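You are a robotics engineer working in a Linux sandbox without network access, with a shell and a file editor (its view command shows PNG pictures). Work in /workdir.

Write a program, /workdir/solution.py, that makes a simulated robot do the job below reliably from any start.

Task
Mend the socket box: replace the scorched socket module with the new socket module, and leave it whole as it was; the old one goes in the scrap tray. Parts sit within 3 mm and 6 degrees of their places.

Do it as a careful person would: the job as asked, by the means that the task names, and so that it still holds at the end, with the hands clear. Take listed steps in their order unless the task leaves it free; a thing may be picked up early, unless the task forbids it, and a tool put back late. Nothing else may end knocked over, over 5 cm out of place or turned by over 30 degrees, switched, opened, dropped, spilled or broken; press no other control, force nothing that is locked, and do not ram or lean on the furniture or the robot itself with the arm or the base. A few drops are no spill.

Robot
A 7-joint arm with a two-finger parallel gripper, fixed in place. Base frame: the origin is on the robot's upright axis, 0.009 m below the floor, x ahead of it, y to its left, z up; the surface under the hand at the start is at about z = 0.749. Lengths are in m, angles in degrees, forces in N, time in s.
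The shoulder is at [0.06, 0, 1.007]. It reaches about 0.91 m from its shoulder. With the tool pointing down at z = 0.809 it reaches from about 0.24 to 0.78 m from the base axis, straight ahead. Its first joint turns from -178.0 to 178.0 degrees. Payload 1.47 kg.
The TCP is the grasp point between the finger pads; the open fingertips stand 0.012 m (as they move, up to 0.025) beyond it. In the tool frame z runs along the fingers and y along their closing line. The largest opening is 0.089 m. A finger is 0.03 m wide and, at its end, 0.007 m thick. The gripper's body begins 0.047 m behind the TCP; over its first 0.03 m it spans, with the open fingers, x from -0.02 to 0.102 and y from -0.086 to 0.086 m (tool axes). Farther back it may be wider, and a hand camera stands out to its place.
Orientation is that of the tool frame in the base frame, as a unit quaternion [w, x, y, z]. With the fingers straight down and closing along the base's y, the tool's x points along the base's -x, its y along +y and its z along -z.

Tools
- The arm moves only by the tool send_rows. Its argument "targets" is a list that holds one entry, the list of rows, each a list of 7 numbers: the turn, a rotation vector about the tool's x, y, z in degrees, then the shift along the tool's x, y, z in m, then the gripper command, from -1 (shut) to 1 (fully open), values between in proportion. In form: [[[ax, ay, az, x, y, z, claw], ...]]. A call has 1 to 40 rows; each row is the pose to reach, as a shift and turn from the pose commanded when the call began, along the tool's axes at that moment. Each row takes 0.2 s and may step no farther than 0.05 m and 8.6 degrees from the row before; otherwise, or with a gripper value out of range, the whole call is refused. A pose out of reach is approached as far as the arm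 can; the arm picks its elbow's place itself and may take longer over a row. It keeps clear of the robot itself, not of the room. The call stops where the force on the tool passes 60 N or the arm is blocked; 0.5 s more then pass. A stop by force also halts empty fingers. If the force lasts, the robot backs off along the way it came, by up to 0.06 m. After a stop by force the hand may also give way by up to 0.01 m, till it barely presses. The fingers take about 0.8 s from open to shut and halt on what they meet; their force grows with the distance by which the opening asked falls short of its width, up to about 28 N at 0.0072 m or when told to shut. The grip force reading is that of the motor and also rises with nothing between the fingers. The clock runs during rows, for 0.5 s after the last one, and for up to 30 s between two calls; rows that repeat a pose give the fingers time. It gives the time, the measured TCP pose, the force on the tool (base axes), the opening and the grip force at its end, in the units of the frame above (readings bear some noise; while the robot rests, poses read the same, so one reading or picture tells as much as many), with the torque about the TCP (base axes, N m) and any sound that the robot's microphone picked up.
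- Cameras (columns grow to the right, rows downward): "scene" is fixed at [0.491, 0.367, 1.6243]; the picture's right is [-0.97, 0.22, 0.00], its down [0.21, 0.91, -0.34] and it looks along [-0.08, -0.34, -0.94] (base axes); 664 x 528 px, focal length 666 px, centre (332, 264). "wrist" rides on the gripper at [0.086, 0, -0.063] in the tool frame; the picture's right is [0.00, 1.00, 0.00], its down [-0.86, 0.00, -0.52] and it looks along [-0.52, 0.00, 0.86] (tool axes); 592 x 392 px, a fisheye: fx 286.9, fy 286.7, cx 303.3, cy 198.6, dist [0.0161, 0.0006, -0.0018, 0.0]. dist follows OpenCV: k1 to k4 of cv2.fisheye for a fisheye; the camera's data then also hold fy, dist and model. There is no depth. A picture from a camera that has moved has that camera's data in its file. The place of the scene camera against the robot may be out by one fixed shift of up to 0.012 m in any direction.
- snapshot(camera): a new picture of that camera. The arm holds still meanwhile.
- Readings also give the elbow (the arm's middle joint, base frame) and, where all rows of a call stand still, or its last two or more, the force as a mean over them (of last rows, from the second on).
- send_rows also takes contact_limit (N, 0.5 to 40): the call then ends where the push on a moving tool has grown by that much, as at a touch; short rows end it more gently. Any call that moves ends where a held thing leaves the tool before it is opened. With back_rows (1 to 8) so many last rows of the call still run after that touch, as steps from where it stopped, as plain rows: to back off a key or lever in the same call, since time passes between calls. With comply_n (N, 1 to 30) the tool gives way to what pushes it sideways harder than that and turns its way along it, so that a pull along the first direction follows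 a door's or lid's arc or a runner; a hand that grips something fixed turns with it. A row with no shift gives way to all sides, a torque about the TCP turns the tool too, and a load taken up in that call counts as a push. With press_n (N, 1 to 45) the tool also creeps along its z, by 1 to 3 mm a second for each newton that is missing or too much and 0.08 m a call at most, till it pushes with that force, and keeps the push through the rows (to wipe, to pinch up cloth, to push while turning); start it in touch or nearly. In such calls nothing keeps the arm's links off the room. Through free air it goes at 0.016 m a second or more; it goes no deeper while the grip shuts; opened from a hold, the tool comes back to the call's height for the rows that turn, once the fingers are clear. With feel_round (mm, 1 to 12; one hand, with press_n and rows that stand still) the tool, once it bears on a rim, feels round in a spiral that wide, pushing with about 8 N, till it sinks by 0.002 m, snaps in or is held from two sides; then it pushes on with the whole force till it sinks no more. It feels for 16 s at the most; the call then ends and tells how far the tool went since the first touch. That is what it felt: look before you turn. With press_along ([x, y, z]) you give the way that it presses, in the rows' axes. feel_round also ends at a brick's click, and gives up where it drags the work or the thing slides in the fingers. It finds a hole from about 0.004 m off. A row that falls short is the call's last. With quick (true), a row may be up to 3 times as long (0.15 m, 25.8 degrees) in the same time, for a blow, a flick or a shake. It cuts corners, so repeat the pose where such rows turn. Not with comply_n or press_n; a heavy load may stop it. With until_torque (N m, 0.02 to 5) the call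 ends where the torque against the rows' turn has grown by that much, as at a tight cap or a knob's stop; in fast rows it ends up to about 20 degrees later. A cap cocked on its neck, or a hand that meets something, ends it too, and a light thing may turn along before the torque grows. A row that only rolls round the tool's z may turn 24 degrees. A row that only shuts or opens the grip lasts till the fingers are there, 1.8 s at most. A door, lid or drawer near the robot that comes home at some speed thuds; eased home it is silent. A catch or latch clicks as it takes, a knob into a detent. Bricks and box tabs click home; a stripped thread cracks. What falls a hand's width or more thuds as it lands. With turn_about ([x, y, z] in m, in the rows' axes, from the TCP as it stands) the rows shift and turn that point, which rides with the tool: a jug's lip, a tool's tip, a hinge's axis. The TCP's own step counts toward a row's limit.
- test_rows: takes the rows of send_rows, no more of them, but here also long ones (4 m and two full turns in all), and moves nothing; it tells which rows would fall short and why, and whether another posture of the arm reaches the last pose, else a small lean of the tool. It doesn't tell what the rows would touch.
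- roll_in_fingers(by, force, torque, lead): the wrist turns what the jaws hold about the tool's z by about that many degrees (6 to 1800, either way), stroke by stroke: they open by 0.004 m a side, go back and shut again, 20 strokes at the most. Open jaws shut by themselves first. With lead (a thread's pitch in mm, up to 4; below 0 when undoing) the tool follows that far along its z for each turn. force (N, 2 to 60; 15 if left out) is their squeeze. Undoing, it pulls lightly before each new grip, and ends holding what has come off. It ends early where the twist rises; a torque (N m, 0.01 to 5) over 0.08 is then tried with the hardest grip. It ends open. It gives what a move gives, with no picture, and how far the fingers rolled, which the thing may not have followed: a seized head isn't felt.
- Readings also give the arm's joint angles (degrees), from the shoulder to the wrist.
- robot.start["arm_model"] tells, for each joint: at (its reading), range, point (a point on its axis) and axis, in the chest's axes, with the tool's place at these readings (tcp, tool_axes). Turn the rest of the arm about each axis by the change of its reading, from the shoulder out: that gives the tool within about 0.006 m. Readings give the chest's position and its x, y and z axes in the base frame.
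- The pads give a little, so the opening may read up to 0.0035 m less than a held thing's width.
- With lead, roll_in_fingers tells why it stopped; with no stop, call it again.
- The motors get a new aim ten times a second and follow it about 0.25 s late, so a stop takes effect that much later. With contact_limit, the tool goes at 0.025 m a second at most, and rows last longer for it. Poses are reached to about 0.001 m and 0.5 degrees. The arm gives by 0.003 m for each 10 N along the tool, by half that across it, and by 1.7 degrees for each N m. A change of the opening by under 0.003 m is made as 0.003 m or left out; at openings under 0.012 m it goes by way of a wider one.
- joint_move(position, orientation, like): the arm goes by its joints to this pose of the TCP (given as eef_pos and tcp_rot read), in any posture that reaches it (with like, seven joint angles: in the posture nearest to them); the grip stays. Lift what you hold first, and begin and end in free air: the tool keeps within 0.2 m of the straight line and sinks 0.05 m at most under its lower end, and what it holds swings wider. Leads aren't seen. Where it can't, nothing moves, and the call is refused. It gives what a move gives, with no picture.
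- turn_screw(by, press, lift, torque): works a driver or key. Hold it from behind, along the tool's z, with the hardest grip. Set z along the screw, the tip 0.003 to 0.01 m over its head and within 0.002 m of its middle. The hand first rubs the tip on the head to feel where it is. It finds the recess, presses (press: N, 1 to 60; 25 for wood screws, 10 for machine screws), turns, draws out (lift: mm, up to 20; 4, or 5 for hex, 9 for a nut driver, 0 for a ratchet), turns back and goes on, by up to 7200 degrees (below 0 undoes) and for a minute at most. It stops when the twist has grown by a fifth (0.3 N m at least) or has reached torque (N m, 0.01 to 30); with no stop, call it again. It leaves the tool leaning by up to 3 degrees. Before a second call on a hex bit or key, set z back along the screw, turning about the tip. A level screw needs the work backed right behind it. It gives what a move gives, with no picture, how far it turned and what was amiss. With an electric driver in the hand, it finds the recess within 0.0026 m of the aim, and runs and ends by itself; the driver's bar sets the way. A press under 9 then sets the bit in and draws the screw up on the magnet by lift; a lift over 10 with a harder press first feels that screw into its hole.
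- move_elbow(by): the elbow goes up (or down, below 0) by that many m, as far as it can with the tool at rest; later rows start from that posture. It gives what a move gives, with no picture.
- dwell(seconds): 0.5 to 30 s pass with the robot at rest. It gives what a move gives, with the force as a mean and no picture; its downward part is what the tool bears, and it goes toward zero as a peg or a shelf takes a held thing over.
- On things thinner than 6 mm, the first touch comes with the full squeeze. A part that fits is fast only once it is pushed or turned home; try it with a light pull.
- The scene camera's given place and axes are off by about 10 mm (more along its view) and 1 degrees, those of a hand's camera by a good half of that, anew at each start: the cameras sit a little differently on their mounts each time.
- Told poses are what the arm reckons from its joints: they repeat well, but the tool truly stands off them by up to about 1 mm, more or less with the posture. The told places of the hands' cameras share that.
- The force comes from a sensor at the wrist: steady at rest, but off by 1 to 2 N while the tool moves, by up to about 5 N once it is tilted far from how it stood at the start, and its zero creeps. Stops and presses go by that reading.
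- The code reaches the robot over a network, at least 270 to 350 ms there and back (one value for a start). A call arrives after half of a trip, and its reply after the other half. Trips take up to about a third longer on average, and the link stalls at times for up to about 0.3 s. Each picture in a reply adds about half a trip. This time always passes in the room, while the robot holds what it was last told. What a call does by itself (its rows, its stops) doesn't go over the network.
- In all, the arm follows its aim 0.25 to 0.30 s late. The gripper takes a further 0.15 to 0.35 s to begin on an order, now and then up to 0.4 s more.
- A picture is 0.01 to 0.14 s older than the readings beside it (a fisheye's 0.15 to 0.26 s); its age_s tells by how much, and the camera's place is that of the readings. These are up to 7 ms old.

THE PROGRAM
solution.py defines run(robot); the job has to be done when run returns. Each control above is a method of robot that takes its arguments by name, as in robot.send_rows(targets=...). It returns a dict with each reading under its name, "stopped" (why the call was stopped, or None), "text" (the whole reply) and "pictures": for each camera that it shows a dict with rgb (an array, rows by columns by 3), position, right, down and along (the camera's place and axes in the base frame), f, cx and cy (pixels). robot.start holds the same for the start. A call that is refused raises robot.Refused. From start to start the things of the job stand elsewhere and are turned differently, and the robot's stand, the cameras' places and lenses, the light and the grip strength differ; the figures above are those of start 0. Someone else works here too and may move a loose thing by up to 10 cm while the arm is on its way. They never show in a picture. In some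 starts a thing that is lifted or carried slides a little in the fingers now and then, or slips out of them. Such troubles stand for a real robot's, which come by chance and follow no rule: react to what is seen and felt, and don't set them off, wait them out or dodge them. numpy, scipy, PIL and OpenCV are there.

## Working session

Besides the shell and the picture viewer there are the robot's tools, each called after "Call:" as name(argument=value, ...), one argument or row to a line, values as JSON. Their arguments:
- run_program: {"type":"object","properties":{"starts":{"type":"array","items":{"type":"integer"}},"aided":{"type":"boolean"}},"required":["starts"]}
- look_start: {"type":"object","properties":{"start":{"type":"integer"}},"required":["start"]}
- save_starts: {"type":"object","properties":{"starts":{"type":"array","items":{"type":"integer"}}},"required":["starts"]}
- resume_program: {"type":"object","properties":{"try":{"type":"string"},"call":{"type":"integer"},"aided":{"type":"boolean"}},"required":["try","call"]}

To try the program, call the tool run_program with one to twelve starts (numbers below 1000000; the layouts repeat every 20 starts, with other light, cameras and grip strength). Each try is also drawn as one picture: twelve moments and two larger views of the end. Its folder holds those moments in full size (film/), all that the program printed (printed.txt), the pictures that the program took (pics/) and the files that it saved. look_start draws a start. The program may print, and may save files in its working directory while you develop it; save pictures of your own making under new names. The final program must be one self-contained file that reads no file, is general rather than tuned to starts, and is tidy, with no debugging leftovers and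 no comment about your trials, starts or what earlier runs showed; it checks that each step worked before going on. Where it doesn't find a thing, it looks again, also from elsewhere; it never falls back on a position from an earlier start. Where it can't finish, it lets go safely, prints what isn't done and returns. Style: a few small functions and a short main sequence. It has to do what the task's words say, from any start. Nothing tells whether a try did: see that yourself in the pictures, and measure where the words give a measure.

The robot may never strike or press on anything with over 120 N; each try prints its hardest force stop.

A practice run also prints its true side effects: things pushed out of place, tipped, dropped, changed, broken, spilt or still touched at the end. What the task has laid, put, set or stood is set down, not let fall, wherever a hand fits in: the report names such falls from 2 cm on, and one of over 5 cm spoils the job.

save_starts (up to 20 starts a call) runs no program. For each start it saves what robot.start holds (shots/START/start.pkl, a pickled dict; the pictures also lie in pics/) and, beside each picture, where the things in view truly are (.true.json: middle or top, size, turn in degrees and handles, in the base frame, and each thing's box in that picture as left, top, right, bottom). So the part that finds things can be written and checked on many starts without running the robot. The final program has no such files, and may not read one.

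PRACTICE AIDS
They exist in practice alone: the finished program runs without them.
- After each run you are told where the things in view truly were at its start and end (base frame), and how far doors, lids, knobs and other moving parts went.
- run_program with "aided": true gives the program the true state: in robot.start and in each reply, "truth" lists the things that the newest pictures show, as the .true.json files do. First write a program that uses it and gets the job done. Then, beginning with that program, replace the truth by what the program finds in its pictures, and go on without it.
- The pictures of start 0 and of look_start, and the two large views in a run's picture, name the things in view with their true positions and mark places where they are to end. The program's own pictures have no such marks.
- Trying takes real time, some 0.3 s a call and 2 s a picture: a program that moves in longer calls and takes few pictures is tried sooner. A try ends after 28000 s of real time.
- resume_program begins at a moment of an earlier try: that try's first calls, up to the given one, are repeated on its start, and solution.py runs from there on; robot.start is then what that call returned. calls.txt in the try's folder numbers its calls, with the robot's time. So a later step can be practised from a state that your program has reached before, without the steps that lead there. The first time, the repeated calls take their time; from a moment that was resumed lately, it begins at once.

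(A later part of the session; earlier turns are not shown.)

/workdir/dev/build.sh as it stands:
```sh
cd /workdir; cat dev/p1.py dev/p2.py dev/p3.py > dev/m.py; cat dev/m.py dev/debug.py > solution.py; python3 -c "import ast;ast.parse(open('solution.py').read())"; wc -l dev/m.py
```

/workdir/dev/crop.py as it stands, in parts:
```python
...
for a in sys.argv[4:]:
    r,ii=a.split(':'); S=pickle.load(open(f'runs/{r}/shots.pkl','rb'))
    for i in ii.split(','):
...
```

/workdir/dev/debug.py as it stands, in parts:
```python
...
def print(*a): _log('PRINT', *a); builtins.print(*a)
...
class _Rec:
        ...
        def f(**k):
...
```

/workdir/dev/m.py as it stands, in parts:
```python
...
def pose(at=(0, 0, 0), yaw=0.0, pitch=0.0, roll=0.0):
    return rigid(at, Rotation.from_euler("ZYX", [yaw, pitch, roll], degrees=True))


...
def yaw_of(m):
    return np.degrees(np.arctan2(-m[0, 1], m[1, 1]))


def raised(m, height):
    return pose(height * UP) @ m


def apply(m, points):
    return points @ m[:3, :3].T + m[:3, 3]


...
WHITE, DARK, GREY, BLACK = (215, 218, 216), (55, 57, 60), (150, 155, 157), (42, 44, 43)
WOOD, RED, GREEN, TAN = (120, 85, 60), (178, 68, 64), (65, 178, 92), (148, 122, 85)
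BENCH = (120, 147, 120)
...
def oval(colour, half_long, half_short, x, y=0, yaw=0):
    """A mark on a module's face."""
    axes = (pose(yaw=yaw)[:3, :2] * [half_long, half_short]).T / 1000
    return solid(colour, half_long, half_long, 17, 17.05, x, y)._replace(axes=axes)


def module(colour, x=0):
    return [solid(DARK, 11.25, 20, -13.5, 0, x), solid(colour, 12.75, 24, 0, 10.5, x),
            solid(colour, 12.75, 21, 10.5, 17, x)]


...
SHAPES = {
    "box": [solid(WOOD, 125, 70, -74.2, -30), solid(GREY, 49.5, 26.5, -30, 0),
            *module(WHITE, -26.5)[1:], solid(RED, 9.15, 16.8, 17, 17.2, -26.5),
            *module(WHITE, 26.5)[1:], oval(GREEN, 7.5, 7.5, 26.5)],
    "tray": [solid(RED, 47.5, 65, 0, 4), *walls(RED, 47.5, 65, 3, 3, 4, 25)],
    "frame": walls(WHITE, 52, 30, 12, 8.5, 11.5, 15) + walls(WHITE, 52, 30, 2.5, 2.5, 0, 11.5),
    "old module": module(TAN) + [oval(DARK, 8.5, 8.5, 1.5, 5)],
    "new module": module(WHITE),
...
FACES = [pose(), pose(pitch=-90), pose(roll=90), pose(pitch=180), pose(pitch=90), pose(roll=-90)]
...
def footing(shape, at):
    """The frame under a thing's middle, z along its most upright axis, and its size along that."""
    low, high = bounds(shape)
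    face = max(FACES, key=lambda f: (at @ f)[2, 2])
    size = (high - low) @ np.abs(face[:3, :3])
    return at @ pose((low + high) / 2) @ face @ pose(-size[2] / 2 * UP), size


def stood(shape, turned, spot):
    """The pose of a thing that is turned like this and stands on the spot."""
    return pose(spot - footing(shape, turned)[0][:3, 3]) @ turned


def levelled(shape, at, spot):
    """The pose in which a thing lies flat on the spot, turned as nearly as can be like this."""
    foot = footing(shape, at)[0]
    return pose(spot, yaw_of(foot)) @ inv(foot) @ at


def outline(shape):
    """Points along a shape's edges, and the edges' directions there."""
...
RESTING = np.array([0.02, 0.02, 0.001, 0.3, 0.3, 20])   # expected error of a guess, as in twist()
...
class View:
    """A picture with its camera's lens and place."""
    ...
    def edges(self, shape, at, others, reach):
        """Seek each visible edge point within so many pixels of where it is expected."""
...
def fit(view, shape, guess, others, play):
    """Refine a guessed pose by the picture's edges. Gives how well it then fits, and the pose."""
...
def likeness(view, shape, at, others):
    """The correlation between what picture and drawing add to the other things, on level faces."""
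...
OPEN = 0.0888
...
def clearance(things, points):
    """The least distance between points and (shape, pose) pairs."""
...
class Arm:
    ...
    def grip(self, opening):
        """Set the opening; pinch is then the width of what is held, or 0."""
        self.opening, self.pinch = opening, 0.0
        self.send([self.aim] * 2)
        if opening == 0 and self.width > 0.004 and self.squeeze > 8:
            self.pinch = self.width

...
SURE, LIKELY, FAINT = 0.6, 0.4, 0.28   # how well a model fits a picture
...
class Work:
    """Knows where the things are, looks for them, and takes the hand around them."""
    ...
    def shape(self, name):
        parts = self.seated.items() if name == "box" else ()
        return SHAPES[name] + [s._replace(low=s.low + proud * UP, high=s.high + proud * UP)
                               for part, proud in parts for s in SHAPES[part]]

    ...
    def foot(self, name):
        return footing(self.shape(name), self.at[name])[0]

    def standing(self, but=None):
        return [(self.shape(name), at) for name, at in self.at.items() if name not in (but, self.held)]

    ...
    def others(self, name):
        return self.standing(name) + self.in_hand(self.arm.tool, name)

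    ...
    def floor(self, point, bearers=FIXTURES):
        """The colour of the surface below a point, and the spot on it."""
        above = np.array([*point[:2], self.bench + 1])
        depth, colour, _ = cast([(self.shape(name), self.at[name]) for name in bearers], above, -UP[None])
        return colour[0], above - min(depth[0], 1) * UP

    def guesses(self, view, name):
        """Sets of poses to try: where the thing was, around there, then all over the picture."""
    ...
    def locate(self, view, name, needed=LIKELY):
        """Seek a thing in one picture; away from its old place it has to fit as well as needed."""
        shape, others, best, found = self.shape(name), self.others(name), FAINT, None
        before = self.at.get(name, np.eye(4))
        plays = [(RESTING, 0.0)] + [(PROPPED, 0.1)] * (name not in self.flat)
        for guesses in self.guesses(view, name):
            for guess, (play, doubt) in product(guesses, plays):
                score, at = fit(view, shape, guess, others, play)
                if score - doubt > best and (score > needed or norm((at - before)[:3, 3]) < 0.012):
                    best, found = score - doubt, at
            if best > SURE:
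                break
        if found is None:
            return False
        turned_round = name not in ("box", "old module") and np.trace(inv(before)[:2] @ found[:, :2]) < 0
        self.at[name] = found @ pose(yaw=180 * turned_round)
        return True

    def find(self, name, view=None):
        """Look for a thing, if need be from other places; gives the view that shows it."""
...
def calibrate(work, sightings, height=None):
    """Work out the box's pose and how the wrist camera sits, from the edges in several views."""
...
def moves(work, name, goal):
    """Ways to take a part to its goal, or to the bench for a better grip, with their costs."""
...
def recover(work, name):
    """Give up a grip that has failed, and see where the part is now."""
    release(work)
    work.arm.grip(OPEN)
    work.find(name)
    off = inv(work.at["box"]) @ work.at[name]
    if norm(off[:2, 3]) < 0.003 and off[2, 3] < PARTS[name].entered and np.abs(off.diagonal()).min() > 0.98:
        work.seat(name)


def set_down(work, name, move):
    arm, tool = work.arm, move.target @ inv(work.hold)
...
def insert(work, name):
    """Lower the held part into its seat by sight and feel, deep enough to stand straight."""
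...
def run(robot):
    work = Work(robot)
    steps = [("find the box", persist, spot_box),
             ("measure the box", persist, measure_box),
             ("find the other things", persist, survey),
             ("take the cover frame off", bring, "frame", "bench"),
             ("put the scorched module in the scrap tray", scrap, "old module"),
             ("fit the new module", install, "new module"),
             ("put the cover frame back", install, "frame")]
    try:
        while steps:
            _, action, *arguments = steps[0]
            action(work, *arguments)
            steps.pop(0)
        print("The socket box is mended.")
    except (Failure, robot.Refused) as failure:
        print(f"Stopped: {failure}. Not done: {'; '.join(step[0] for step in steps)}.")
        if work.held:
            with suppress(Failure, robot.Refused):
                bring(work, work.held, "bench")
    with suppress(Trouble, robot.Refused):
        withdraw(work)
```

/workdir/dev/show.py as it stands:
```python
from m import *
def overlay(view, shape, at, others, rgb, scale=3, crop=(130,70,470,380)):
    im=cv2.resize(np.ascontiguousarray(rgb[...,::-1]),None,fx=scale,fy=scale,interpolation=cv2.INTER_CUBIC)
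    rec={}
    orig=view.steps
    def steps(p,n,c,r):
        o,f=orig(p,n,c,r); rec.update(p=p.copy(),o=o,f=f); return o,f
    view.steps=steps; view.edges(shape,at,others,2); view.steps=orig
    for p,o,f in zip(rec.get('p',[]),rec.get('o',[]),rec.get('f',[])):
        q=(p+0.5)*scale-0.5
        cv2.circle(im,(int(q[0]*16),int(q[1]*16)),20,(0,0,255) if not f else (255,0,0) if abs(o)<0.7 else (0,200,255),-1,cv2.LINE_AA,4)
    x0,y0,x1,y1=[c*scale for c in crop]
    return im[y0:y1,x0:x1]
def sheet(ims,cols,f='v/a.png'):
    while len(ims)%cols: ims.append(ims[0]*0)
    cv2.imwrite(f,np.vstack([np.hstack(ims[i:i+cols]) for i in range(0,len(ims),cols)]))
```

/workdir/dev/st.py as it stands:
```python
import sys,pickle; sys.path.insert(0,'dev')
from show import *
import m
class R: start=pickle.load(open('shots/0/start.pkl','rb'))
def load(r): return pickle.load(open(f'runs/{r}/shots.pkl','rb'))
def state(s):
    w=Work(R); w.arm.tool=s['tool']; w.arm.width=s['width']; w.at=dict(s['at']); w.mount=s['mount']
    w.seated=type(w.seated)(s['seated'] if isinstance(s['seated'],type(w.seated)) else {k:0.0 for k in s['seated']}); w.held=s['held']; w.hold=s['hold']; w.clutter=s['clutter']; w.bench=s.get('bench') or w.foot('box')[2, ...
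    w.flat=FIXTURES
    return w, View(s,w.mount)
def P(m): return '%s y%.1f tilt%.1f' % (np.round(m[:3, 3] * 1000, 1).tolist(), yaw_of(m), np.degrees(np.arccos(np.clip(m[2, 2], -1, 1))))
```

View /workdir/v/a.png

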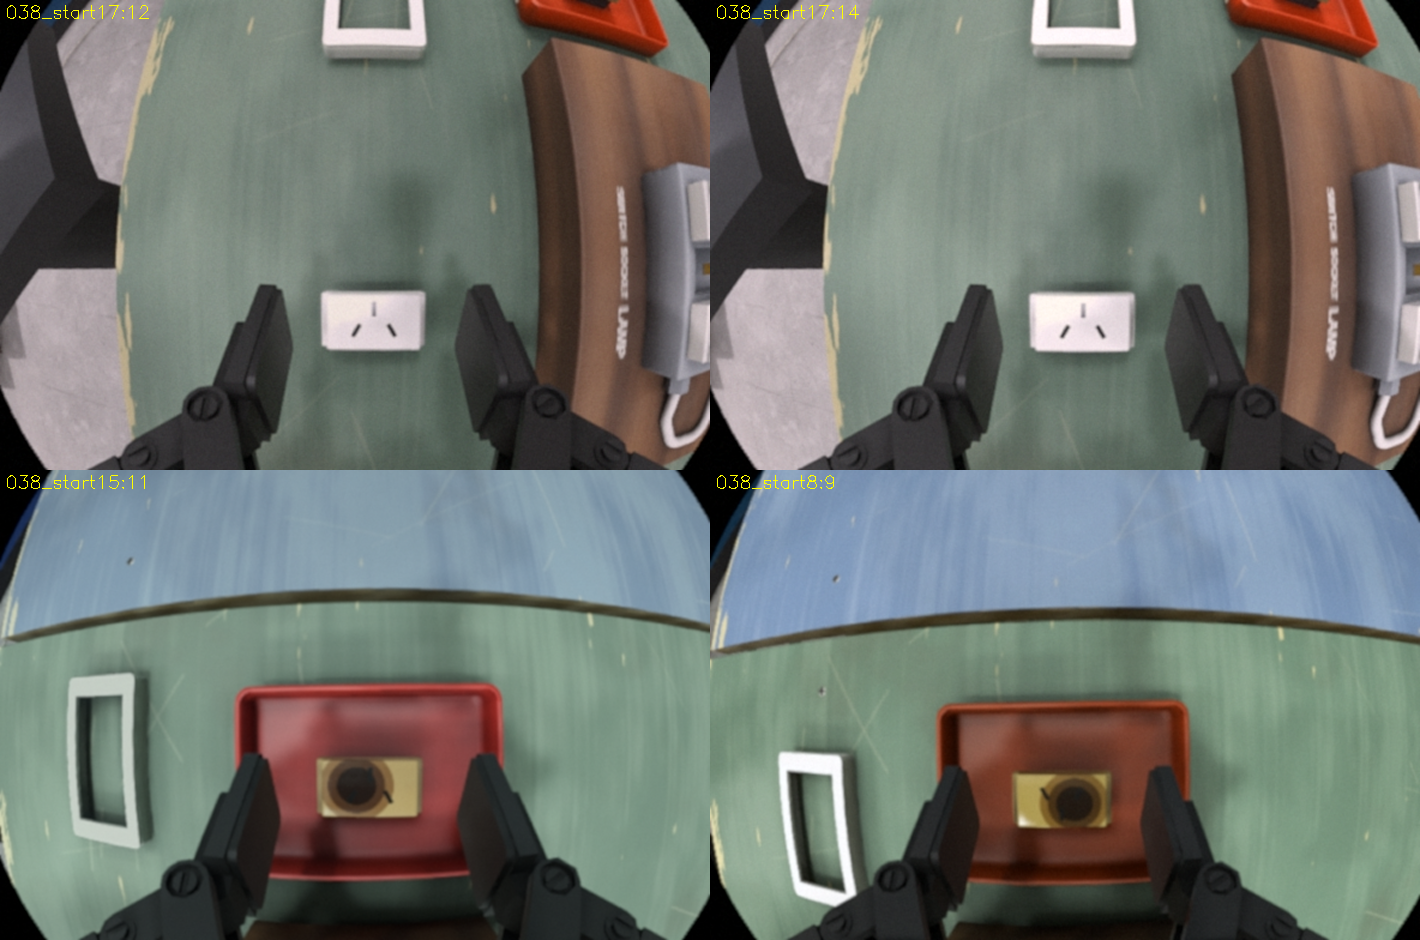

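```bash
cd /workdir && cat > dev/t14.py <<'E'
from st import *
import glob,re
cases=[]
for d in sorted(glob.glob('runs/0[23]*/log.txt')):
    L=open(d).read().split('\n'); r=d.split('/')[1]
    for i,l in enumerate(L):
        if l.startswith('LOCATE old module True'):
            k=re.search(r'shot (\d+)',L[i-1])
            if k: cases.append((r,int(k.group(1)))); break
seen=set(); cs=[]
for r,k in cases[::-1]:
    if r[4:] not in seen: seen.add(r[4:]); cs.append((r,k,load(r)[k]))
BROWN=(100,70,48)
models={'now':m.SHAPES['old module'],
 'halo':module(TAN)+[oval(DARK,9.5,8.5,1,5,90),oval(BROWN,14.5,12,0.5,4.5,90)],
 'halo2':module((160,135,75))+[oval((55,48,45),9.5,8.5,1,5,90),oval(BROWN,14.5,12,0.5,4.5,90)],
 'big':module((160,135,75))+[oval((70,55,45),12,10.5,1,5,90)],
 'yel':module((160,135,75))+[oval((55,48,45),9.5,8.5,1,5,90)]}
print(list(models)); ims=[]
for r,k,s in cs:
    w,v=state(s); out=[]
    for n,sh in models.items():
        g=levelled(sh,w.at['old module'],w.floor(w.foot('old module')[:3,3])[1])
        sc,at=fit(v,sh,g,w.others('old module'),RESTING); out.append('%.2f(%.2f)'%(sc,likeness(v,sh,at,w.others('old module'))))
        if n=='halo2': ims.append(overlay(v,sh,at,w.others('old module'),s['rgb'],3,(240,220,360,310)))
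    print(r,*out)
sheet(ims,4)
E
cd /workdir && OMP_NUM_THREADS=1 python3 dev/t14.py
```

```text
['now', 'halo', 'halo2', 'big', 'yel']
038_start8 0.33(0.56) 0.26(0.57) 0.31(0.64) 0.25(0.64) 0.32(0.64)
038_start19 0.75(0.79) 0.75(0.81) 0.60(0.80) 0.47(0.78) 0.45(0.70)
038_start18 0.67(0.76) 0.59(0.78) 0.75(0.83) 0.68(0.83) 0.75(0.83)
038_start17 0.79(0.84) 0.78(0.84) 0.61(0.84) 0.61(0.85) 0.69(0.83)
038_start16 0.54(0.62) 0.50(0.62) 0.54(0.72) 0.51(0.73) 0.57(0.73)
038_start15 0.36(0.66) 0.13(0.55) 0.34(0.74) 0.31(0.72) 0.36(0.73)
035_start9 0.56(0.76) 0.58(0.77) 0.59(0.83) 0.45(0.82) 0.55(0.82)
035_start14 0.47(0.77) 0.44(0.80) 0.52(0.81) 0.45(0.80) 0.39(0.75)
035_start13 0.29(0.68) 0.21(0.67) 0.54(0.76) 0.42(0.73) 0.43(0.69)
035_start11 0.46(0.74) 0.30(0.76) 0.32(0.73) 0.29(0.73) 0.32(0.71)
030_start2 0.65(0.80) 0.72(0.82) 0.69(0.86) 0.57(0.87) 0.67(0.85)
030_start0 0.53(0.73) 0.44(0.74) 0.43(0.75) 0.42(0.75) 0.45(0.74)
029_start1 0.60(0.73) 0.46(0.75) 0.63(0.80) 0.60(0.80) 0.64(0.79)
023_start10 0.54(0.64) 0.11(0.42) 0.52(0.72) 0.42(0.70) 0.39(0.65)
022_start12 0.61(0.77) 0.21(0.67) 0.60(0.82) 0.52(0.81) 0.62(0.80)
020_start7 0.48(0.65) 0.24(0.56) 0.54(0.76) 0.41(0.75) 0.42(0.69)
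020_start6 0.67(0.84) 0.73(0.86) 0.69(0.87) 0.54(0.86) 0.61(0.83)
020_start5 0.33(0.51) 0.00(0.61) 0.00(0.65) 0.46(0.65) 0.32(0.54)
020_start3 0.56(0.77) 0.52(0.79) 0.59(0.82) 0.56(0.80) 0.53(0.75)
```

View /workdir/v/a.png

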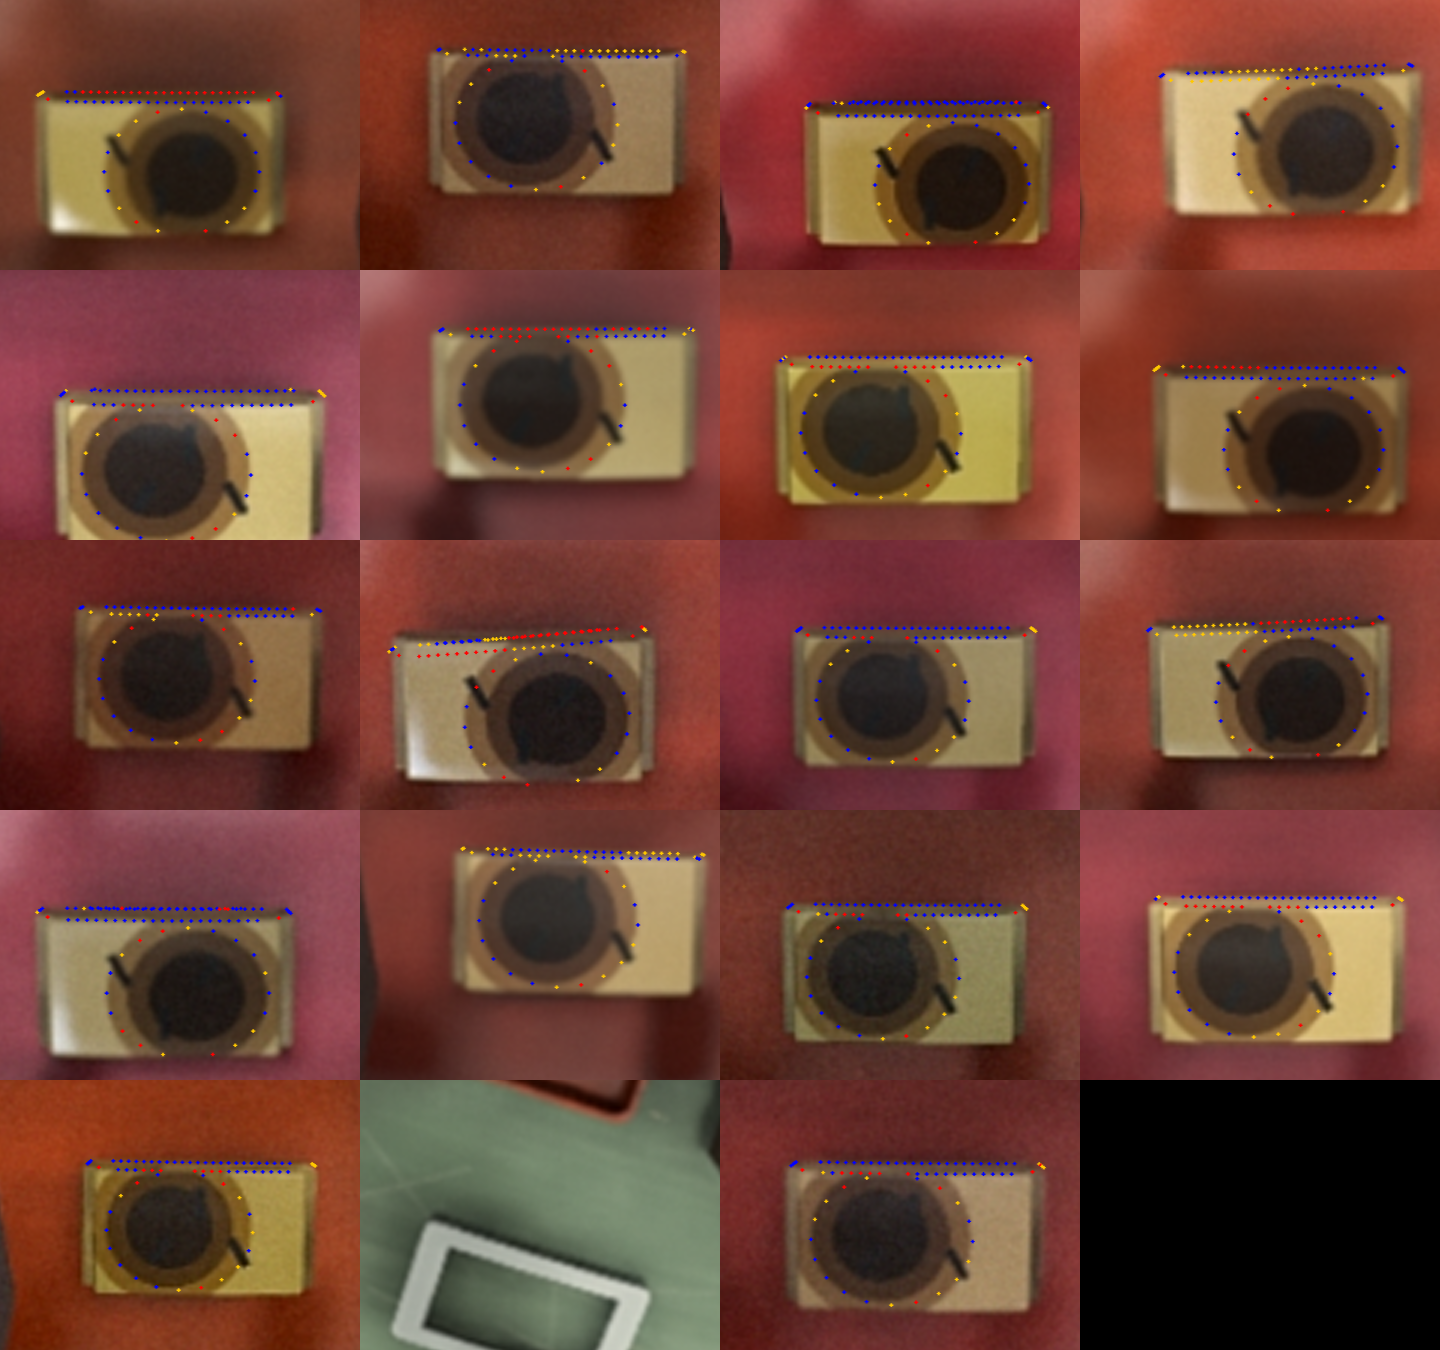

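```bash
cd /workdir && python3 - <<'E'
s=open('dev/t14.py').read()
a=s.index("models={"); b=s.index("print(list(models))")
s=s[:a]+"""T2=(200,175,115)
models={'now':m.SHAPES['old module'],
 'r8':module(T2)+[oval(DARK,8,8,1.2,4)],
 'halo2':module(T2)+[oval(DARK,11.5,11.5,1.2,4)],
 'b':module(T2)+[oval((65,50,42),11.5,11.5,1.2,4)],
 'c':module((185,160,105))+[oval((65,50,42),11.5,11.5,1,4)],
 'd':module(T2)+[oval(DARK,11.5,11.5,1,4.5)]}
"""+s[b:]
open('dev/t14.py','w').write(s)
E
OMP_NUM_THREADS=1 python3 dev/t14.py
```

```text
['now', 'r8', 'halo2', 'b', 'c', 'd']
038_start8 0.33(0.56) 0.37(0.63) 0.33(0.67) 0.33(0.68) 0.33(0.65) 0.39(0.70)
038_start19 0.75(0.79) 0.49(0.71) 0.45(0.80) 0.43(0.78) 0.61(0.81) 0.59(0.83)
038_start18 0.67(0.76) 0.63(0.79) 0.65(0.82) 0.66(0.83) 0.66(0.83) 0.68(0.83)
038_start17 0.79(0.84) 0.57(0.79) 0.62(0.87) 0.62(0.87) 0.64(0.87) 0.65(0.87)
038_start16 0.54(0.62) 0.50(0.70) 0.49(0.73) 0.52(0.75) 0.50(0.73) 0.52(0.73)
038_start15 0.36(0.66) 0.43(0.69) 0.44(0.73) 0.44(0.74) 0.54(0.77) 0.54(0.77)
035_start9 0.56(0.76) 0.51(0.75) 0.66(0.83) 0.67(0.84) 0.65(0.83) 0.66(0.84)
035_start14 0.47(0.77) 0.44(0.70) 0.45(0.79) 0.44(0.78) 0.53(0.82) 0.55(0.83)
035_start13 0.29(0.68) 0.47(0.70) 0.50(0.76) 0.49(0.75) 0.48(0.74) 0.56(0.79)
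035_start11 0.46(0.74) 0.57(0.70) 0.62(0.78) 0.62(0.78) 0.64(0.79) 0.65(0.79)
030_start2 0.65(0.80) 0.54(0.78) 0.65(0.85) 0.66(0.86) 0.66(0.86) 0.66(0.85)
030_start0 0.53(0.73) 0.44(0.68) 0.53(0.79) 0.53(0.79) 0.55(0.79) 0.57(0.79)
029_start1 0.60(0.73) 0.42(0.69) 0.40(0.74) 0.41(0.76) 0.52(0.81) 0.52(0.79)
023_start10 0.54(0.64) 0.45(0.72) 0.49(0.77) 0.48(0.77) 0.49(0.75) 0.51(0.78)
022_start12 0.61(0.77) 0.57(0.78) 0.64(0.85) 0.65(0.85) 0.64(0.84) 0.66(0.85)
020_start7 0.48(0.65) 0.49(0.75) 0.56(0.77) 0.57(0.79) 0.56(0.77) 0.55(0.78)
020_start6 0.67(0.84) 0.56(0.78) 0.68(0.87) 0.66(0.86) 0.66(0.86) 0.68(0.87)
020_start5 0.33(0.51) 0.50(0.63) 0.52(0.72) 0.51(0.71) 0.51(0.70) 0.52(0.73)
020_start3 0.56(0.77) 0.52(0.77) 0.55(0.83) 0.53(0.83) 0.54(0.82) 0.61(0.85)
```

View /workdir/v/a.png

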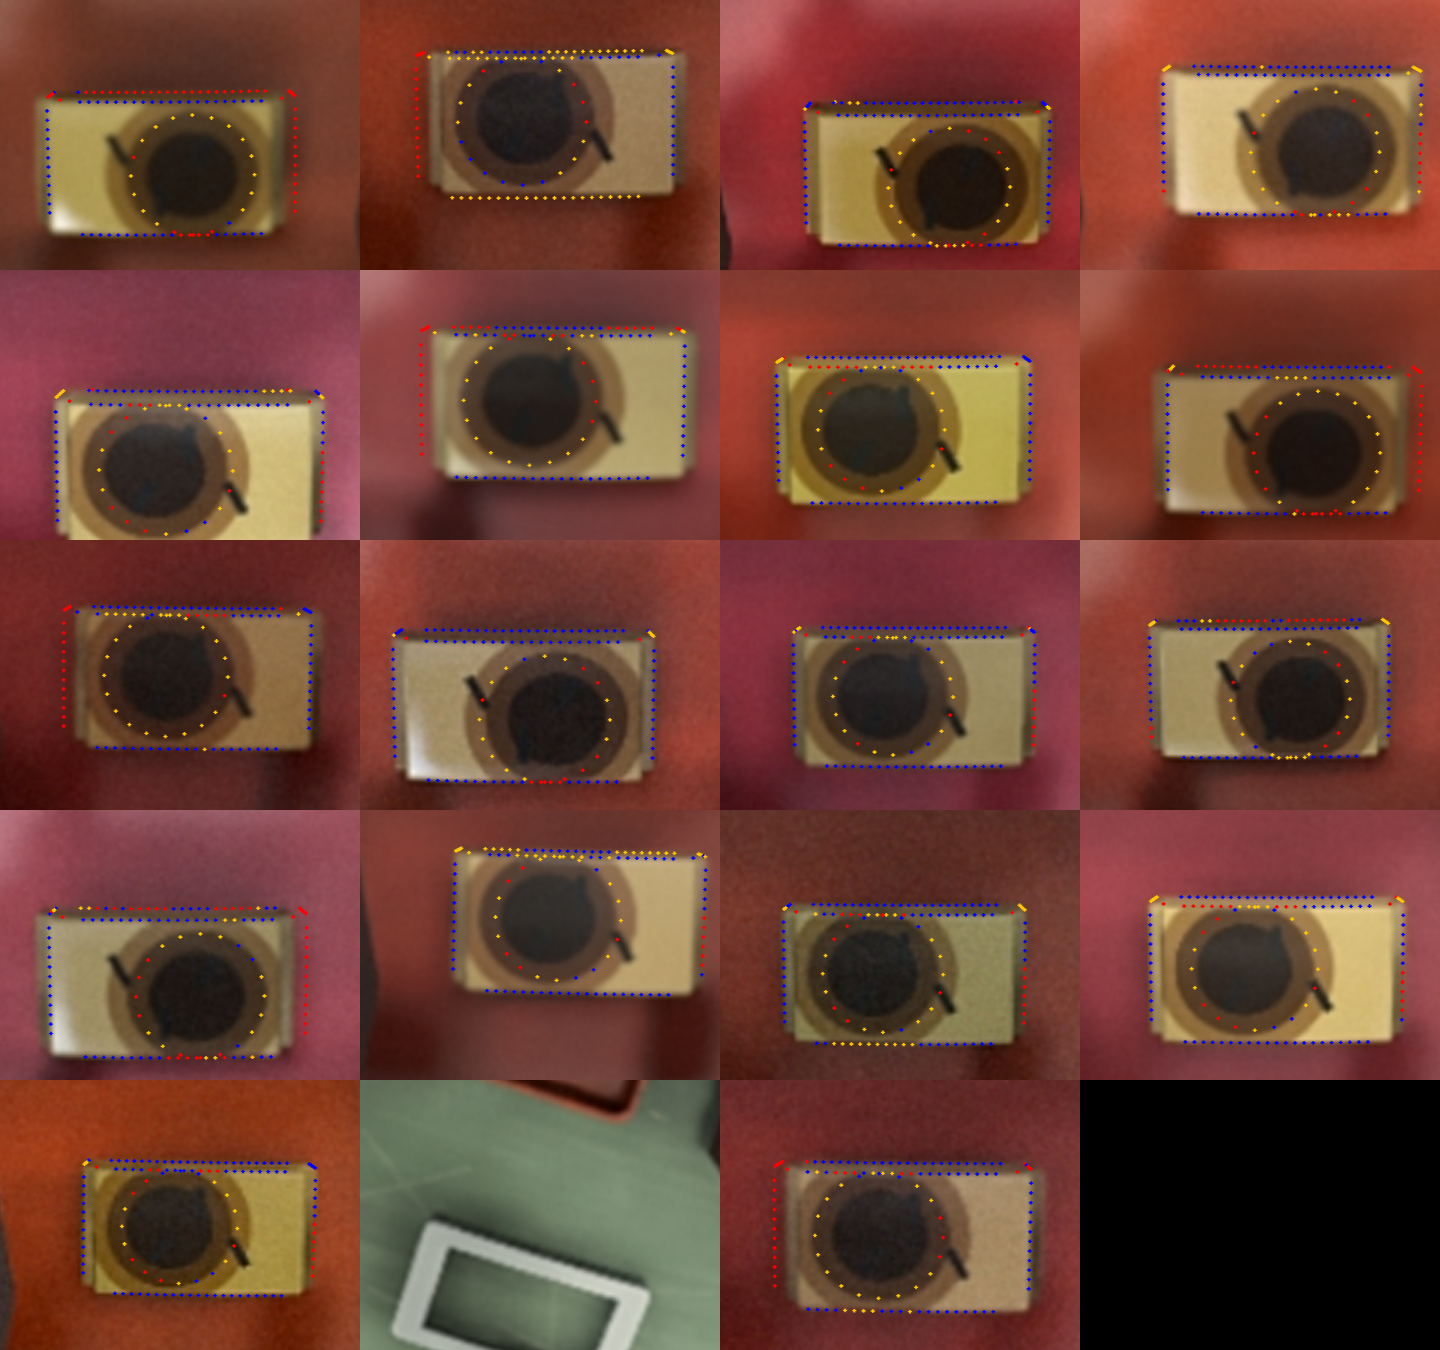

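```bash
cd /workdir && python3 - <<'E'
s=open('dev/t14.py').read()
a=s.index("T2=("); b=s.index("print(list(models))")
s=s[:a]+"""T2=(200,175,115); T1=(140,120,85)
models={'now':m.SHAPES['old module'],
 'a':module(T2)+[oval(DARK,12,12,1,5)],
 'halo2':module(T1)[:2]+module(T2)[2:]+[oval(DARK,12,12,1,5)],
 'b':module(T1)[:2]+module(T2)[2:]+[oval(DARK,12,12,0.7,5)],
 'c':module((185,160,105))+[oval(DARK,12,12,0.7,5)],
 'd':module((175,150,100))+[oval(DARK,12,12,0.7,5)]}
"""+s[b:]
open('dev/t14.py','w').write(s)
E
OMP_NUM_THREADS=1 python3 dev/t14.py
```

```text
['now', 'a', 'halo2', 'b', 'c', 'd']
038_start8 0.33(0.56) 0.33(0.67) 0.45(0.70) 0.44(0.70) 0.33(0.65) 0.32(0.63)
038_start19 0.75(0.79) 0.63(0.84) 0.71(0.85) 0.71(0.85) 0.64(0.84) 0.63(0.84)
038_start18 0.67(0.76) 0.69(0.83) 0.56(0.82) 0.49(0.82) 0.67(0.82) 0.67(0.81)
038_start17 0.79(0.84) 0.68(0.87) 0.76(0.88) 0.76(0.88) 0.70(0.88) 0.71(0.88)
038_start16 0.54(0.62) 0.53(0.73) 0.56(0.72) 0.57(0.73) 0.52(0.71) 0.51(0.69)
038_start15 0.36(0.66) 0.56(0.77) 0.45(0.76) 0.45(0.76) 0.55(0.75) 0.54(0.74)
035_start9 0.56(0.76) 0.70(0.84) 0.68(0.83) 0.68(0.84) 0.68(0.83) 0.68(0.82)
035_start14 0.47(0.77) 0.56(0.84) 0.51(0.84) 0.51(0.84) 0.57(0.83) 0.57(0.83)
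035_start13 0.29(0.68) 0.60(0.79) 0.48(0.79) 0.47(0.79) 0.57(0.78) 0.56(0.76)
035_start11 0.46(0.74) 0.65(0.79) 0.47(0.79) 0.52(0.79) 0.66(0.79) 0.66(0.79)
030_start2 0.65(0.80) 0.66(0.85) 0.69(0.86) 0.69(0.86) 0.68(0.85) 0.68(0.84)
030_start0 0.53(0.73) 0.54(0.80) 0.52(0.80) 0.53(0.80) 0.57(0.79) 0.58(0.78)
029_start1 0.60(0.73) 0.54(0.79) 0.52(0.79) 0.52(0.79) 0.53(0.78) 0.53(0.78)
023_start10 0.54(0.64) 0.52(0.78) 0.48(0.78) 0.45(0.78) 0.51(0.76) 0.49(0.74)
022_start12 0.61(0.77) 0.69(0.85) 0.62(0.86) 0.61(0.86) 0.67(0.84) 0.68(0.83)
020_start7 0.48(0.65) 0.59(0.78) 0.62(0.76) 0.58(0.77) 0.57(0.76) 0.56(0.73)
020_start6 0.67(0.84) 0.71(0.88) 0.71(0.89) 0.73(0.89) 0.72(0.89) 0.72(0.88)
020_start5 0.33(0.51) 0.55(0.73) 0.54(0.72) 0.54(0.72) 0.56(0.71) 0.55(0.70)
020_start3 0.56(0.77) 0.64(0.86) 0.53(0.87) 0.48(0.87) 0.64(0.85) 0.63(0.84)
```

```bash
cd /workdir && cp dev/m.py dev/m_038.py && cat > /tmp/e.py <<'E'
import sys; sys.path.insert(0,'dev'); from ed import *
sub(P1,"(148, 122, 85)","(195, 170, 112)")
sub(P1,"oval(DARK, 8.5, 8.5, 1.5, 5)","oval(DARK, 12, 12, 1, 5)")
sub(P2,'''        for guesses in self.guesses(view, name):
            for guess, (play, doubt) in product(guesses, plays):
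''','''        for guesses, play, doubt in ((some, *kind) for some in self.guesses(view, name) for kind in plays):
            for guess in guesses:
''')
E
python3 /tmp/e.py && sh dev/build.sh && cat > dev/t15.py <<'E'
# calibration accuracy over saved runs
import sys; sys.path.insert(0,'dev')
import importlib,pickle,glob,re,numpy as np
m=importlib.import_module(sys.argv[1])
class R: start=pickle.load(open('shots/0/start.pkl','rb'))
E=[]
for d in sorted(glob.glob('runs/03[58]*')):
    L=open(d+'/log.txt').read().split('\n'); S=pickle.load(open(d+'/shots.pkl','rb'))
    idx=[int(re.search(r'shot (\d+)',L[i-2]).group(1)) for i,l in enumerate(L) if l.startswith('CALIB') and 'shot' in L[i-2]][-5:]
    z=float(re.search(r'([\d.]+)\] y',[l for l in L if l.startswith('CALIB')][-1]).group(1))/1000
    w=m.Work(R); w.at=dict(S[idx[0]]['at']); si=[]; sc=[]
    for i in idx:
        s=S[i]; w.arm.tool=s['tool']; w.arm.width=s['width']; v=m.View(s,w.mount); w.locate(v,'box')
        sh,ot=w.shape('box'),w.others('box'); f=m.fit(v,sh,w.at['box'],ot,m.PROPPED); sc.append(f[0])
        si.append(v.edges(sh,f[1],ot,2)); m.calibrate(w,si)
    z0=w.at['box'][2,3]; m.calibrate(w,si,z)
    t=S[idx[-1]]['truth']['cover frame']['middle']
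    e=(w.at['box'][:3,3]-t)*1000; E.append([*e,(z0-z)*1000]); print(d[5:],np.round(E[-1],1),np.round(sc,2))
print(np.mean(E,0).round(2),np.std(E,0).round(2))
E
(OMP_NUM_THREADS=1 python3 dev/t15.py m_038 > /tmp/a.txt &  OMP_NUM_THREADS=1 python3 dev/t15.py m > /tmp/b.txt; wait); cat /tmp/a.txt /tmp/b.txt
```

```text
1007 dev/m.pyTraceback (most recent call last):
  File "/workdir/dev/t15.py", line 17, in <module>
    t=S[idx[-1]]['truth']['cover frame']['middle']
      ~~~~~~~~~~~~~~~~~~~~~~~~~~~~~~~~~~^^^^^^^^^^
KeyError: 'middle'
Traceback (most recent call last):
  File "/workdir/dev/t15.py", line 17, in <module>
    t=S[idx[-1]]['truth']['cover frame']['middle']
      ~~~~~~~~~~~~~~~~~~~~~~~~~~~~~~~~~~^^^^^^^^^^
KeyError: 'middle'
```

```bash
cd /workdir && python3 -c "
import pickle; S=pickle.load(open('runs/038_start8/shots.pkl','rb')); print(S[4]['truth']['cover frame'])"; cat dev/drift.py
```

```text
{'name': 'cover frame', 'centre': [0.381, 0.494, 0.831], 'size': [0.104, 0.06, 0.015], 'yaw': -40.0, 'tilt': 0, 'foot_top_z': [0.823, 0.838]}
import re,sys,numpy as np,collections
for r in sys.argv[1:]:
    last=None; ev=set(); D=collections.defaultdict(list); ph=''
    for l in open(f'runs/{r}/log.txt'):
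        if re.match('PICK|INSERT|PRESS ',l): ph=' '.join(l.split()[:2])
        if 'press_n' in l: ev.add(ph)
        m=re.match(r'LOCATE box True.*\] (\[.*\]) y',l)
        if m:
            p=np.array(eval(m.group(1)))
            if last is not None and ev: D['+'.join(sorted(ev))].append(round(float(np.linalg.norm((p-last)[:2])),1))
            last=p; ev=set()
    print(r,dict(D))
```

```bash
cd /workdir && sed -i "s/\['middle'\]/['centre']/" dev/t15.py && (OMP_NUM_THREADS=1 python3 dev/t15.py m_038 > /tmp/a.txt &  OMP_NUM_THREADS=1 python3 dev/t15.py m > /tmp/b.txt; wait); cat /tmp/a.txt /tmp/b.txt
cat > dev/t16.py <<'E'
from st import *
S=load('035_start14')
for i in (63,64,66,67,73,75,76):
    w,v=state(S[i]); t=S[i]['truth'].get('cover frame')
    ok=w.locate(v,'box'); 
    print(i,'box',ok,P(w.at['box']),t and t['centre'], 'seated fit',[ '%.2f %s'%(a,P(b)) for a,b in [fit(v,SHAPES['frame'],w.at['box'],w.others('frame'),RESTING)]])
# frame absent
for i in (7,10,14,20,30,40,55):
    w,v=state(S[i]); 
    print(i,w.held,list(w.seated),[(n,'%.2f'%fit(v,SHAPES[n],w.at['box'],(w.seated.pop(n,0),w.others(n))[1],RESTING)[0]) for n in ('frame','old module','new module')])
E
OMP_NUM_THREADS=1 python3 dev/t16.py
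```

```text
035_start11 [-0.5 -0.1 -7.1  0.1] [0.66 0.74 0.46 0.71 0.48]
035_start13 [-0.1 -0.9 -7.  -0.2] [0.64 0.71 0.52 0.71 0.52]
035_start14 [ 0.6  0.2 -7.3 -0. ] [0.74 0.74 0.48 0.72 0.45]
035_start9 [ 0.2  2.1 -7.6 -0.2] [0.69 0.77 0.55 0.75 0.56]
038_start15 [-0.2  0.9 -7.4 -0.6] [0.66 0.73 0.5  0.67 0.46]
038_start16 [ 0.6  1.3 -7.5 -0.3] [0.68 0.73 0.51 0.73 0.56]
038_start17 [ 0.2 -0.5 -7.6 -0.1] [0.66 0.73 0.46 0.71 0.46]
038_start18 [ 0.2 -0.7 -7.4 -0. ] [0.75 0.72 0.49 0.73 0.53]
038_start19 [-0.5 -0.7 -7.5 -0.6] [0.72 0.73 0.51 0.74 0.49]
038_start8 [-0.  -0.2 -7.5 -0. ] [0.7  0.7  0.51 0.72 0.52]
[ 0.05  0.15 -7.39 -0.18] [0.39 0.94 0.19 0.21]
035_start11 [-0.5 -0.1 -7.1  0.1] [0.65 0.74 0.46 0.71 0.47]
035_start13 [-0.1 -0.9 -7.  -0.3] [0.64 0.7  0.53 0.71 0.51]
035_start14 [ 0.6  0.2 -7.3  0.1] [0.74 0.75 0.49 0.72 0.46]
035_start9 [ 0.2  2.1 -7.6 -0.1] [0.68 0.77 0.56 0.74 0.55]
038_start15 [-0.2  0.9 -7.3 -0.5] [0.65 0.71 0.51 0.67 0.47]
038_start16 [ 0.6  1.3 -7.5 -0.2] [0.68 0.74 0.52 0.73 0.54]
038_start17 [ 0.2 -0.5 -7.6 -0. ] [0.67 0.72 0.46 0.71 0.47]
038_start18 [ 0.2 -0.7 -7.4  0.1] [0.74 0.73 0.5  0.73 0.52]
038_start19 [-0.5 -0.7 -7.4 -0.5] [0.71 0.72 0.51 0.74 0.49]
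038_start8 [-0.  -0.2 -7.5  0. ] [0.7  0.68 0.52 0.73 0.52]
[ 0.05  0.14 -7.38 -0.14] [0.39 0.94 0.19 0.22]
63 box True [504.6, 497.5, 821.0] y-45.7 tilt0.2 [0.504, 0.498, 0.829] seated fit ['0.66 [504.7, 497.5, 821.6] y-45.3 tilt0.1']
64 box True [504.7, 498.3, 821.3] y-45.6 tilt0.0 [0.504, 0.498, 0.829] seated fit ['0.77 [504.8, 498.3, 822.5] y-45.2 tilt0.0']
66 box True [508.7, 495.6, 821.1] y-45.4 tilt0.0 [0.509, 0.496, 0.829] seated fit ['0.67 [508.8, 495.5, 822.0] y-45.0 tilt0.0']
67 box True [508.5, 496.4, 821.8] y-45.3 tilt0.1 [0.509, 0.496, 0.829] seated fit ['0.77 [508.9, 496.2, 823.2] y-45.0 tilt0.1']
73 box True [508.9, 496.6, 822.0] y-45.3 tilt0.1 [0.509, 0.496, 0.829] seated fit ['0.77 [509.2, 496.3, 823.6] y-45.0 tilt0.1']
75 box True [512.6, 502.3, 821.1] y-43.2 tilt0.1 [0.513, 0.502, 0.829] seated fit ['0.71 [512.8, 502.0, 822.2] y-42.9 tilt0.1']
76 box True [515.4, 504.8, 821.4] y-43.4 tilt0.0 [0.513, 0.502, 0.829] seated fit ['0.64 [512.9, 502.2, 823.0] y-42.8 tilt0.0']
7 None ['old module'] [('frame', '0.02'), ('old module', '0.56'), ('new module', '-0.09')]
10 None [] [('frame', '0.00'), ('old module', '0.00'), ('new module', '0.00')]
14 None [] [('frame', '0.00'), ('old module', '0.00'), ('new module', '0.00')]
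20 new module [] [('frame', '0.08'), ('old module', '0.09'), ('new module', '0.17')]
30 None ['new module'] [('frame', '0.10'), ('old module', '0.09'), ('new module', '0.44')]
40 new module [] [('frame', '0.08'), ('old module', '0.23'), ('new module', '0.21')]
55 new module [] [('frame', '0.09'), ('old module', '0.16'), ('new module', '0.06')]
```

```bash
cd /workdir && cat > /tmp/e.py <<'E'
import sys; sys.path.insert(0,'dev'); from ed import *
sub(P3,'''    work.arm.grip(OPEN)
    work.find(name)
    off =''','''    work.arm.grip(OPEN)
    view = work.find("box")
    score, in_seat = fit(view, SHAPES[name], work.at["box"], work.others(name), RESTING)
    if score > LIKELY:
        work.at[name] = in_seat
    else:
        work.find(name, view)
    off =''')
E
python3 /tmp/e.py && sh dev/build.sh; grep -l "moves(" dev/t*.py; grep -h "slipped" -B3 runs/0*/log.txt | grep -c "PRINT Setback: a part slipped"; for f in $(grep -l "a part slipped" runs/0*/log.txt); do echo $f; grep -A12 "a part slipped" $f | grep "^LOCATE.*True\|^PICK" | head -3 | cut -c1-140; done
```

```text
1012 dev/m.py
dev/t8.py
12
runs/020_start3/log.txt
PICK new module cost 49.2 lean 0 turn 181 w 0.048 -> bench [18.3, -165.0, -61.4] y180.0 tilt90.2
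runs/020_start6/log.txt
LOCATE new module True best 0.92 of 2 first [0.92, 0.81] [526.8, 94.3, 755.5] y82.2 tilt89.9
PICK new module cost 43.1 lean -0 turn 71 w 0.048 -> bench [21.8, -165.0, -61.5] y180.0 tilt89.9
LOCATE new module True best 0.79 of 2 first [0.79, 0.74] [526.5, 94.7, 755.2] y82.5 tilt89.9
runs/022_start8/log.txt
LOCATE old module True best 0.68 of 32 first [0.18, 0.13, 0.17, 0.01] [322.8, 535.9, 806.0] y147.3 tilt89.9
PICK old module cost 3.7 lean 15 turn 83 w 0.048 -> tray [-214.8, 1.1, -59.1] y-180.0 tilt89.9
LOCATE new module True best 0.84 of 12 first [0.08, 0.09, -0.02, -0.12] [279.5, 357.4, 761.4] y121.2 tilt90.0
runs/030_start0/log.txt
LOCATE frame True best 0.80 of 10 first [-0.03, -0.14, -0.0, -0.1] [406.4, 234.5, 748.4] y-84.7 tilt0.1
PICK frame cost 1.9 lean 0 turn 241 w 0.060 -> bench [-180.0, -165.0, -74.2] y0.0 tilt0.1
LOCATE frame True best 0.59 of 16 first [0.58, 0.49, 0.58, 0.49] [406.9, 234.4, 748.8] y-84.7 tilt0.1
runs/035_start14/log.txt
PICK frame cost 5.3 lean 32 turn 271 w 0.060 -> bench [-180.0, -165.0, -74.2] y-0.0 tilt0.2
LOCATE frame True best 0.63 of 4 first [0.04, 0.57, 0.63, 0.57] [505.0, 497.7, 821.7] y-45.2 tilt2.0
PICK frame cost 5.4 lean 31 turn 272 w 0.060 -> bench [-180.0, -165.0, -74.2] y-0.0 tilt0.2
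runs/035_start9/log.txt
LOCATE new module True best 0.74 of 18 first [0.01, -0.07, 0.03, -0.07] [733.0, -284.9, 758.2] y-67.2 tilt180.0
PICK new module cost 66.3 lean 15 turn 135 w 0.048 -> bench [100.0, -165.0, -57.2] y-0.0 tilt180.0
LOCATE new module True best 0.63 of 2 first [0.63, 0.62] [732.7, -284.8, 758.3] y-67.2 tilt179.9
runs/038_start15/log.txt
LOCATE frame True best 0.79 of 8 first [0.01, 0.01, -0.0, -0.1] [386.5, 417.2, 733.7] y-60.4 tilt0.0
PICK frame cost 8.1 lean -0 turn 67 w 0.009 -> bench [-220.0, -165.0, -74.2] y0.0 tilt0.1
LOCATE frame True best 0.66 of 2 first [0.66, 0.56] [386.8, 418.1, 733.0] y-60.4 tilt0.0
runs/038_start18/log.txt
LOCATE new module True best 0.83 of 2 first [0.83, 0.71] [343.0, 388.6, 747.7] y-33.2 tilt90.2
PICK new module cost 25.5 lean 55 turn 275 w 0.048 -> bench [20.0, -165.0, -60.7] y0.0 tilt0.1
LOCATE new module True best 0.81 of 2 first [0.81, 0.72] [343.6, 388.4, 747.5] y-33.3 tilt90.2
```

```bash
cd /workdir && cat > dev/t17.py <<'E'
from st import *
import time
rng=np.random.default_rng(int(sys.argv[1]))
res=[]
for r in sys.argv[2:]:
    S=load(r); s=[x for x in S if 'frame' in x['at'] and 'old module' in x['at'] and x['held'] is None][0]
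    for name,goal in (('frame','bench'),('old module','tray'),('new module','box')):
        n=0
        while n<40:
            w,v=state(s); w.at.pop(name)
            if name=='frame': w.seated={'new module':0.0}; w.at.pop('new module')
            x,y=rng.uniform(-0.27,0.17),rng.uniform(-0.15,0.12)
            p=apply(w.at['box'],np.array([x,y,0])); spot=w.floor(p)[1]
            f=rng.choice([0,0,3] if name=='frame' else [0,1,1,1,2,3])
            at=stood(SHAPES[name],pose(yaw=rng.uniform(0,360))@FACES[f],spot)
            pts=apply(raised(at,0.001),outline(SHAPES[name])[0])
            if clearance(w.standing(),pts)<=0 or spot[2]>w.at['box'][2,3]-0.02: continue
            gap=clearance(w.standing(),pts[pts[:,2]>spot[2]+0.012])
            n+=1; w.at[name]=at
            best=min([mv.cost for mv in moves(w,name,goal)]+[np.inf])
            res.append((name,best<np.inf))
            if best==np.inf: print(r,name,'face',f,'x %.0f y %.0f z %.0f yaw %.0f gap %.0f'%(x*1000,y*1000,(spot[2]-w.bench)*1000,(yaw_of(footing(SHAPES[name],at)[0])-yaw_of(w.at['box']))%180,gap*1000),'r %.2f'%norm(p[:2]))
for n in ('frame','old module','new module'): print(n,np.mean([b for a,b in res if a==n]))
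E
(OMP_NUM_THREADS=1 python3 dev/t17.py 0 038_start16 > /tmp/a.txt &  OMP_NUM_THREADS=1 python3 dev/t17.py 1 038_start18 > /tmp/b.txt; wait); cat /tmp/a.txt /tmp/b.txt
```

```text
038_start16 old module face 1 x -89 y 91 z 0 yaw 103 gap 2 r 0.63
038_start16 new module face 2 x -69 y 12 z 44 yaw 33 gap 2 r 0.56
038_start16 new module face 0 x -197 y -47 z 4 yaw 96 gap 0 r 0.51
frame 1.0
old module 0.975
new module 0.95
038_start18 old module face 3 x 69 y 107 z 0 yaw 100 gap 20 r 0.80
038_start18 old module face 0 x -144 y 15 z 0 yaw 163 gap 0 r 0.72
038_start18 old module face 2 x -15 y -50 z 44 yaw 50 gap 3 r 0.64
038_start18 old module face 1 x 17 y 105 z 0 yaw 144 gap 9 r 0.79
038_start18 old module face 1 x 4 y 53 z 44 yaw 76 gap 7 r 0.74
038_start18 old module face 3 x 23 y 100 z 0 yaw 58 gap 7 r 0.79
038_start18 old module face 0 x -236 y 102 z 0 yaw 37 gap 9 r 0.83
038_start18 old module face 0 x 50 y 55 z 44 yaw 116 gap 7 r 0.74
038_start18 new module face 1 x -144 y 50 z 0 yaw 169 gap 1 r 0.76
038_start18 new module face 1 x -41 y 99 z 0 yaw 143 gap 4 r 0.79
038_start18 new module face 1 x -145 y 108 z 0 yaw 173 gap 17 r 0.81
038_start18 new module face 1 x -43 y 59 z 44 yaw 145 gap 8 r 0.75
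038_start18 new module face 0 x -60 y 99 z 0 yaw 123 gap 5 r 0.79
038_start18 new module face 1 x -16 y -52 z 44 yaw 122 gap 2 r 0.64
038_start18 new module face 1 x 156 y 40 z 0 yaw 29 gap 8 r 0.74
038_start18 new module face 1 x -57 y 110 z 0 yaw 27 gap 16 r 0.80
038_start18 new module face 0 x 94 y 107 z 0 yaw 24 gap 10 r 0.80
frame 1.0
old module 0.8
new module 0.775
```

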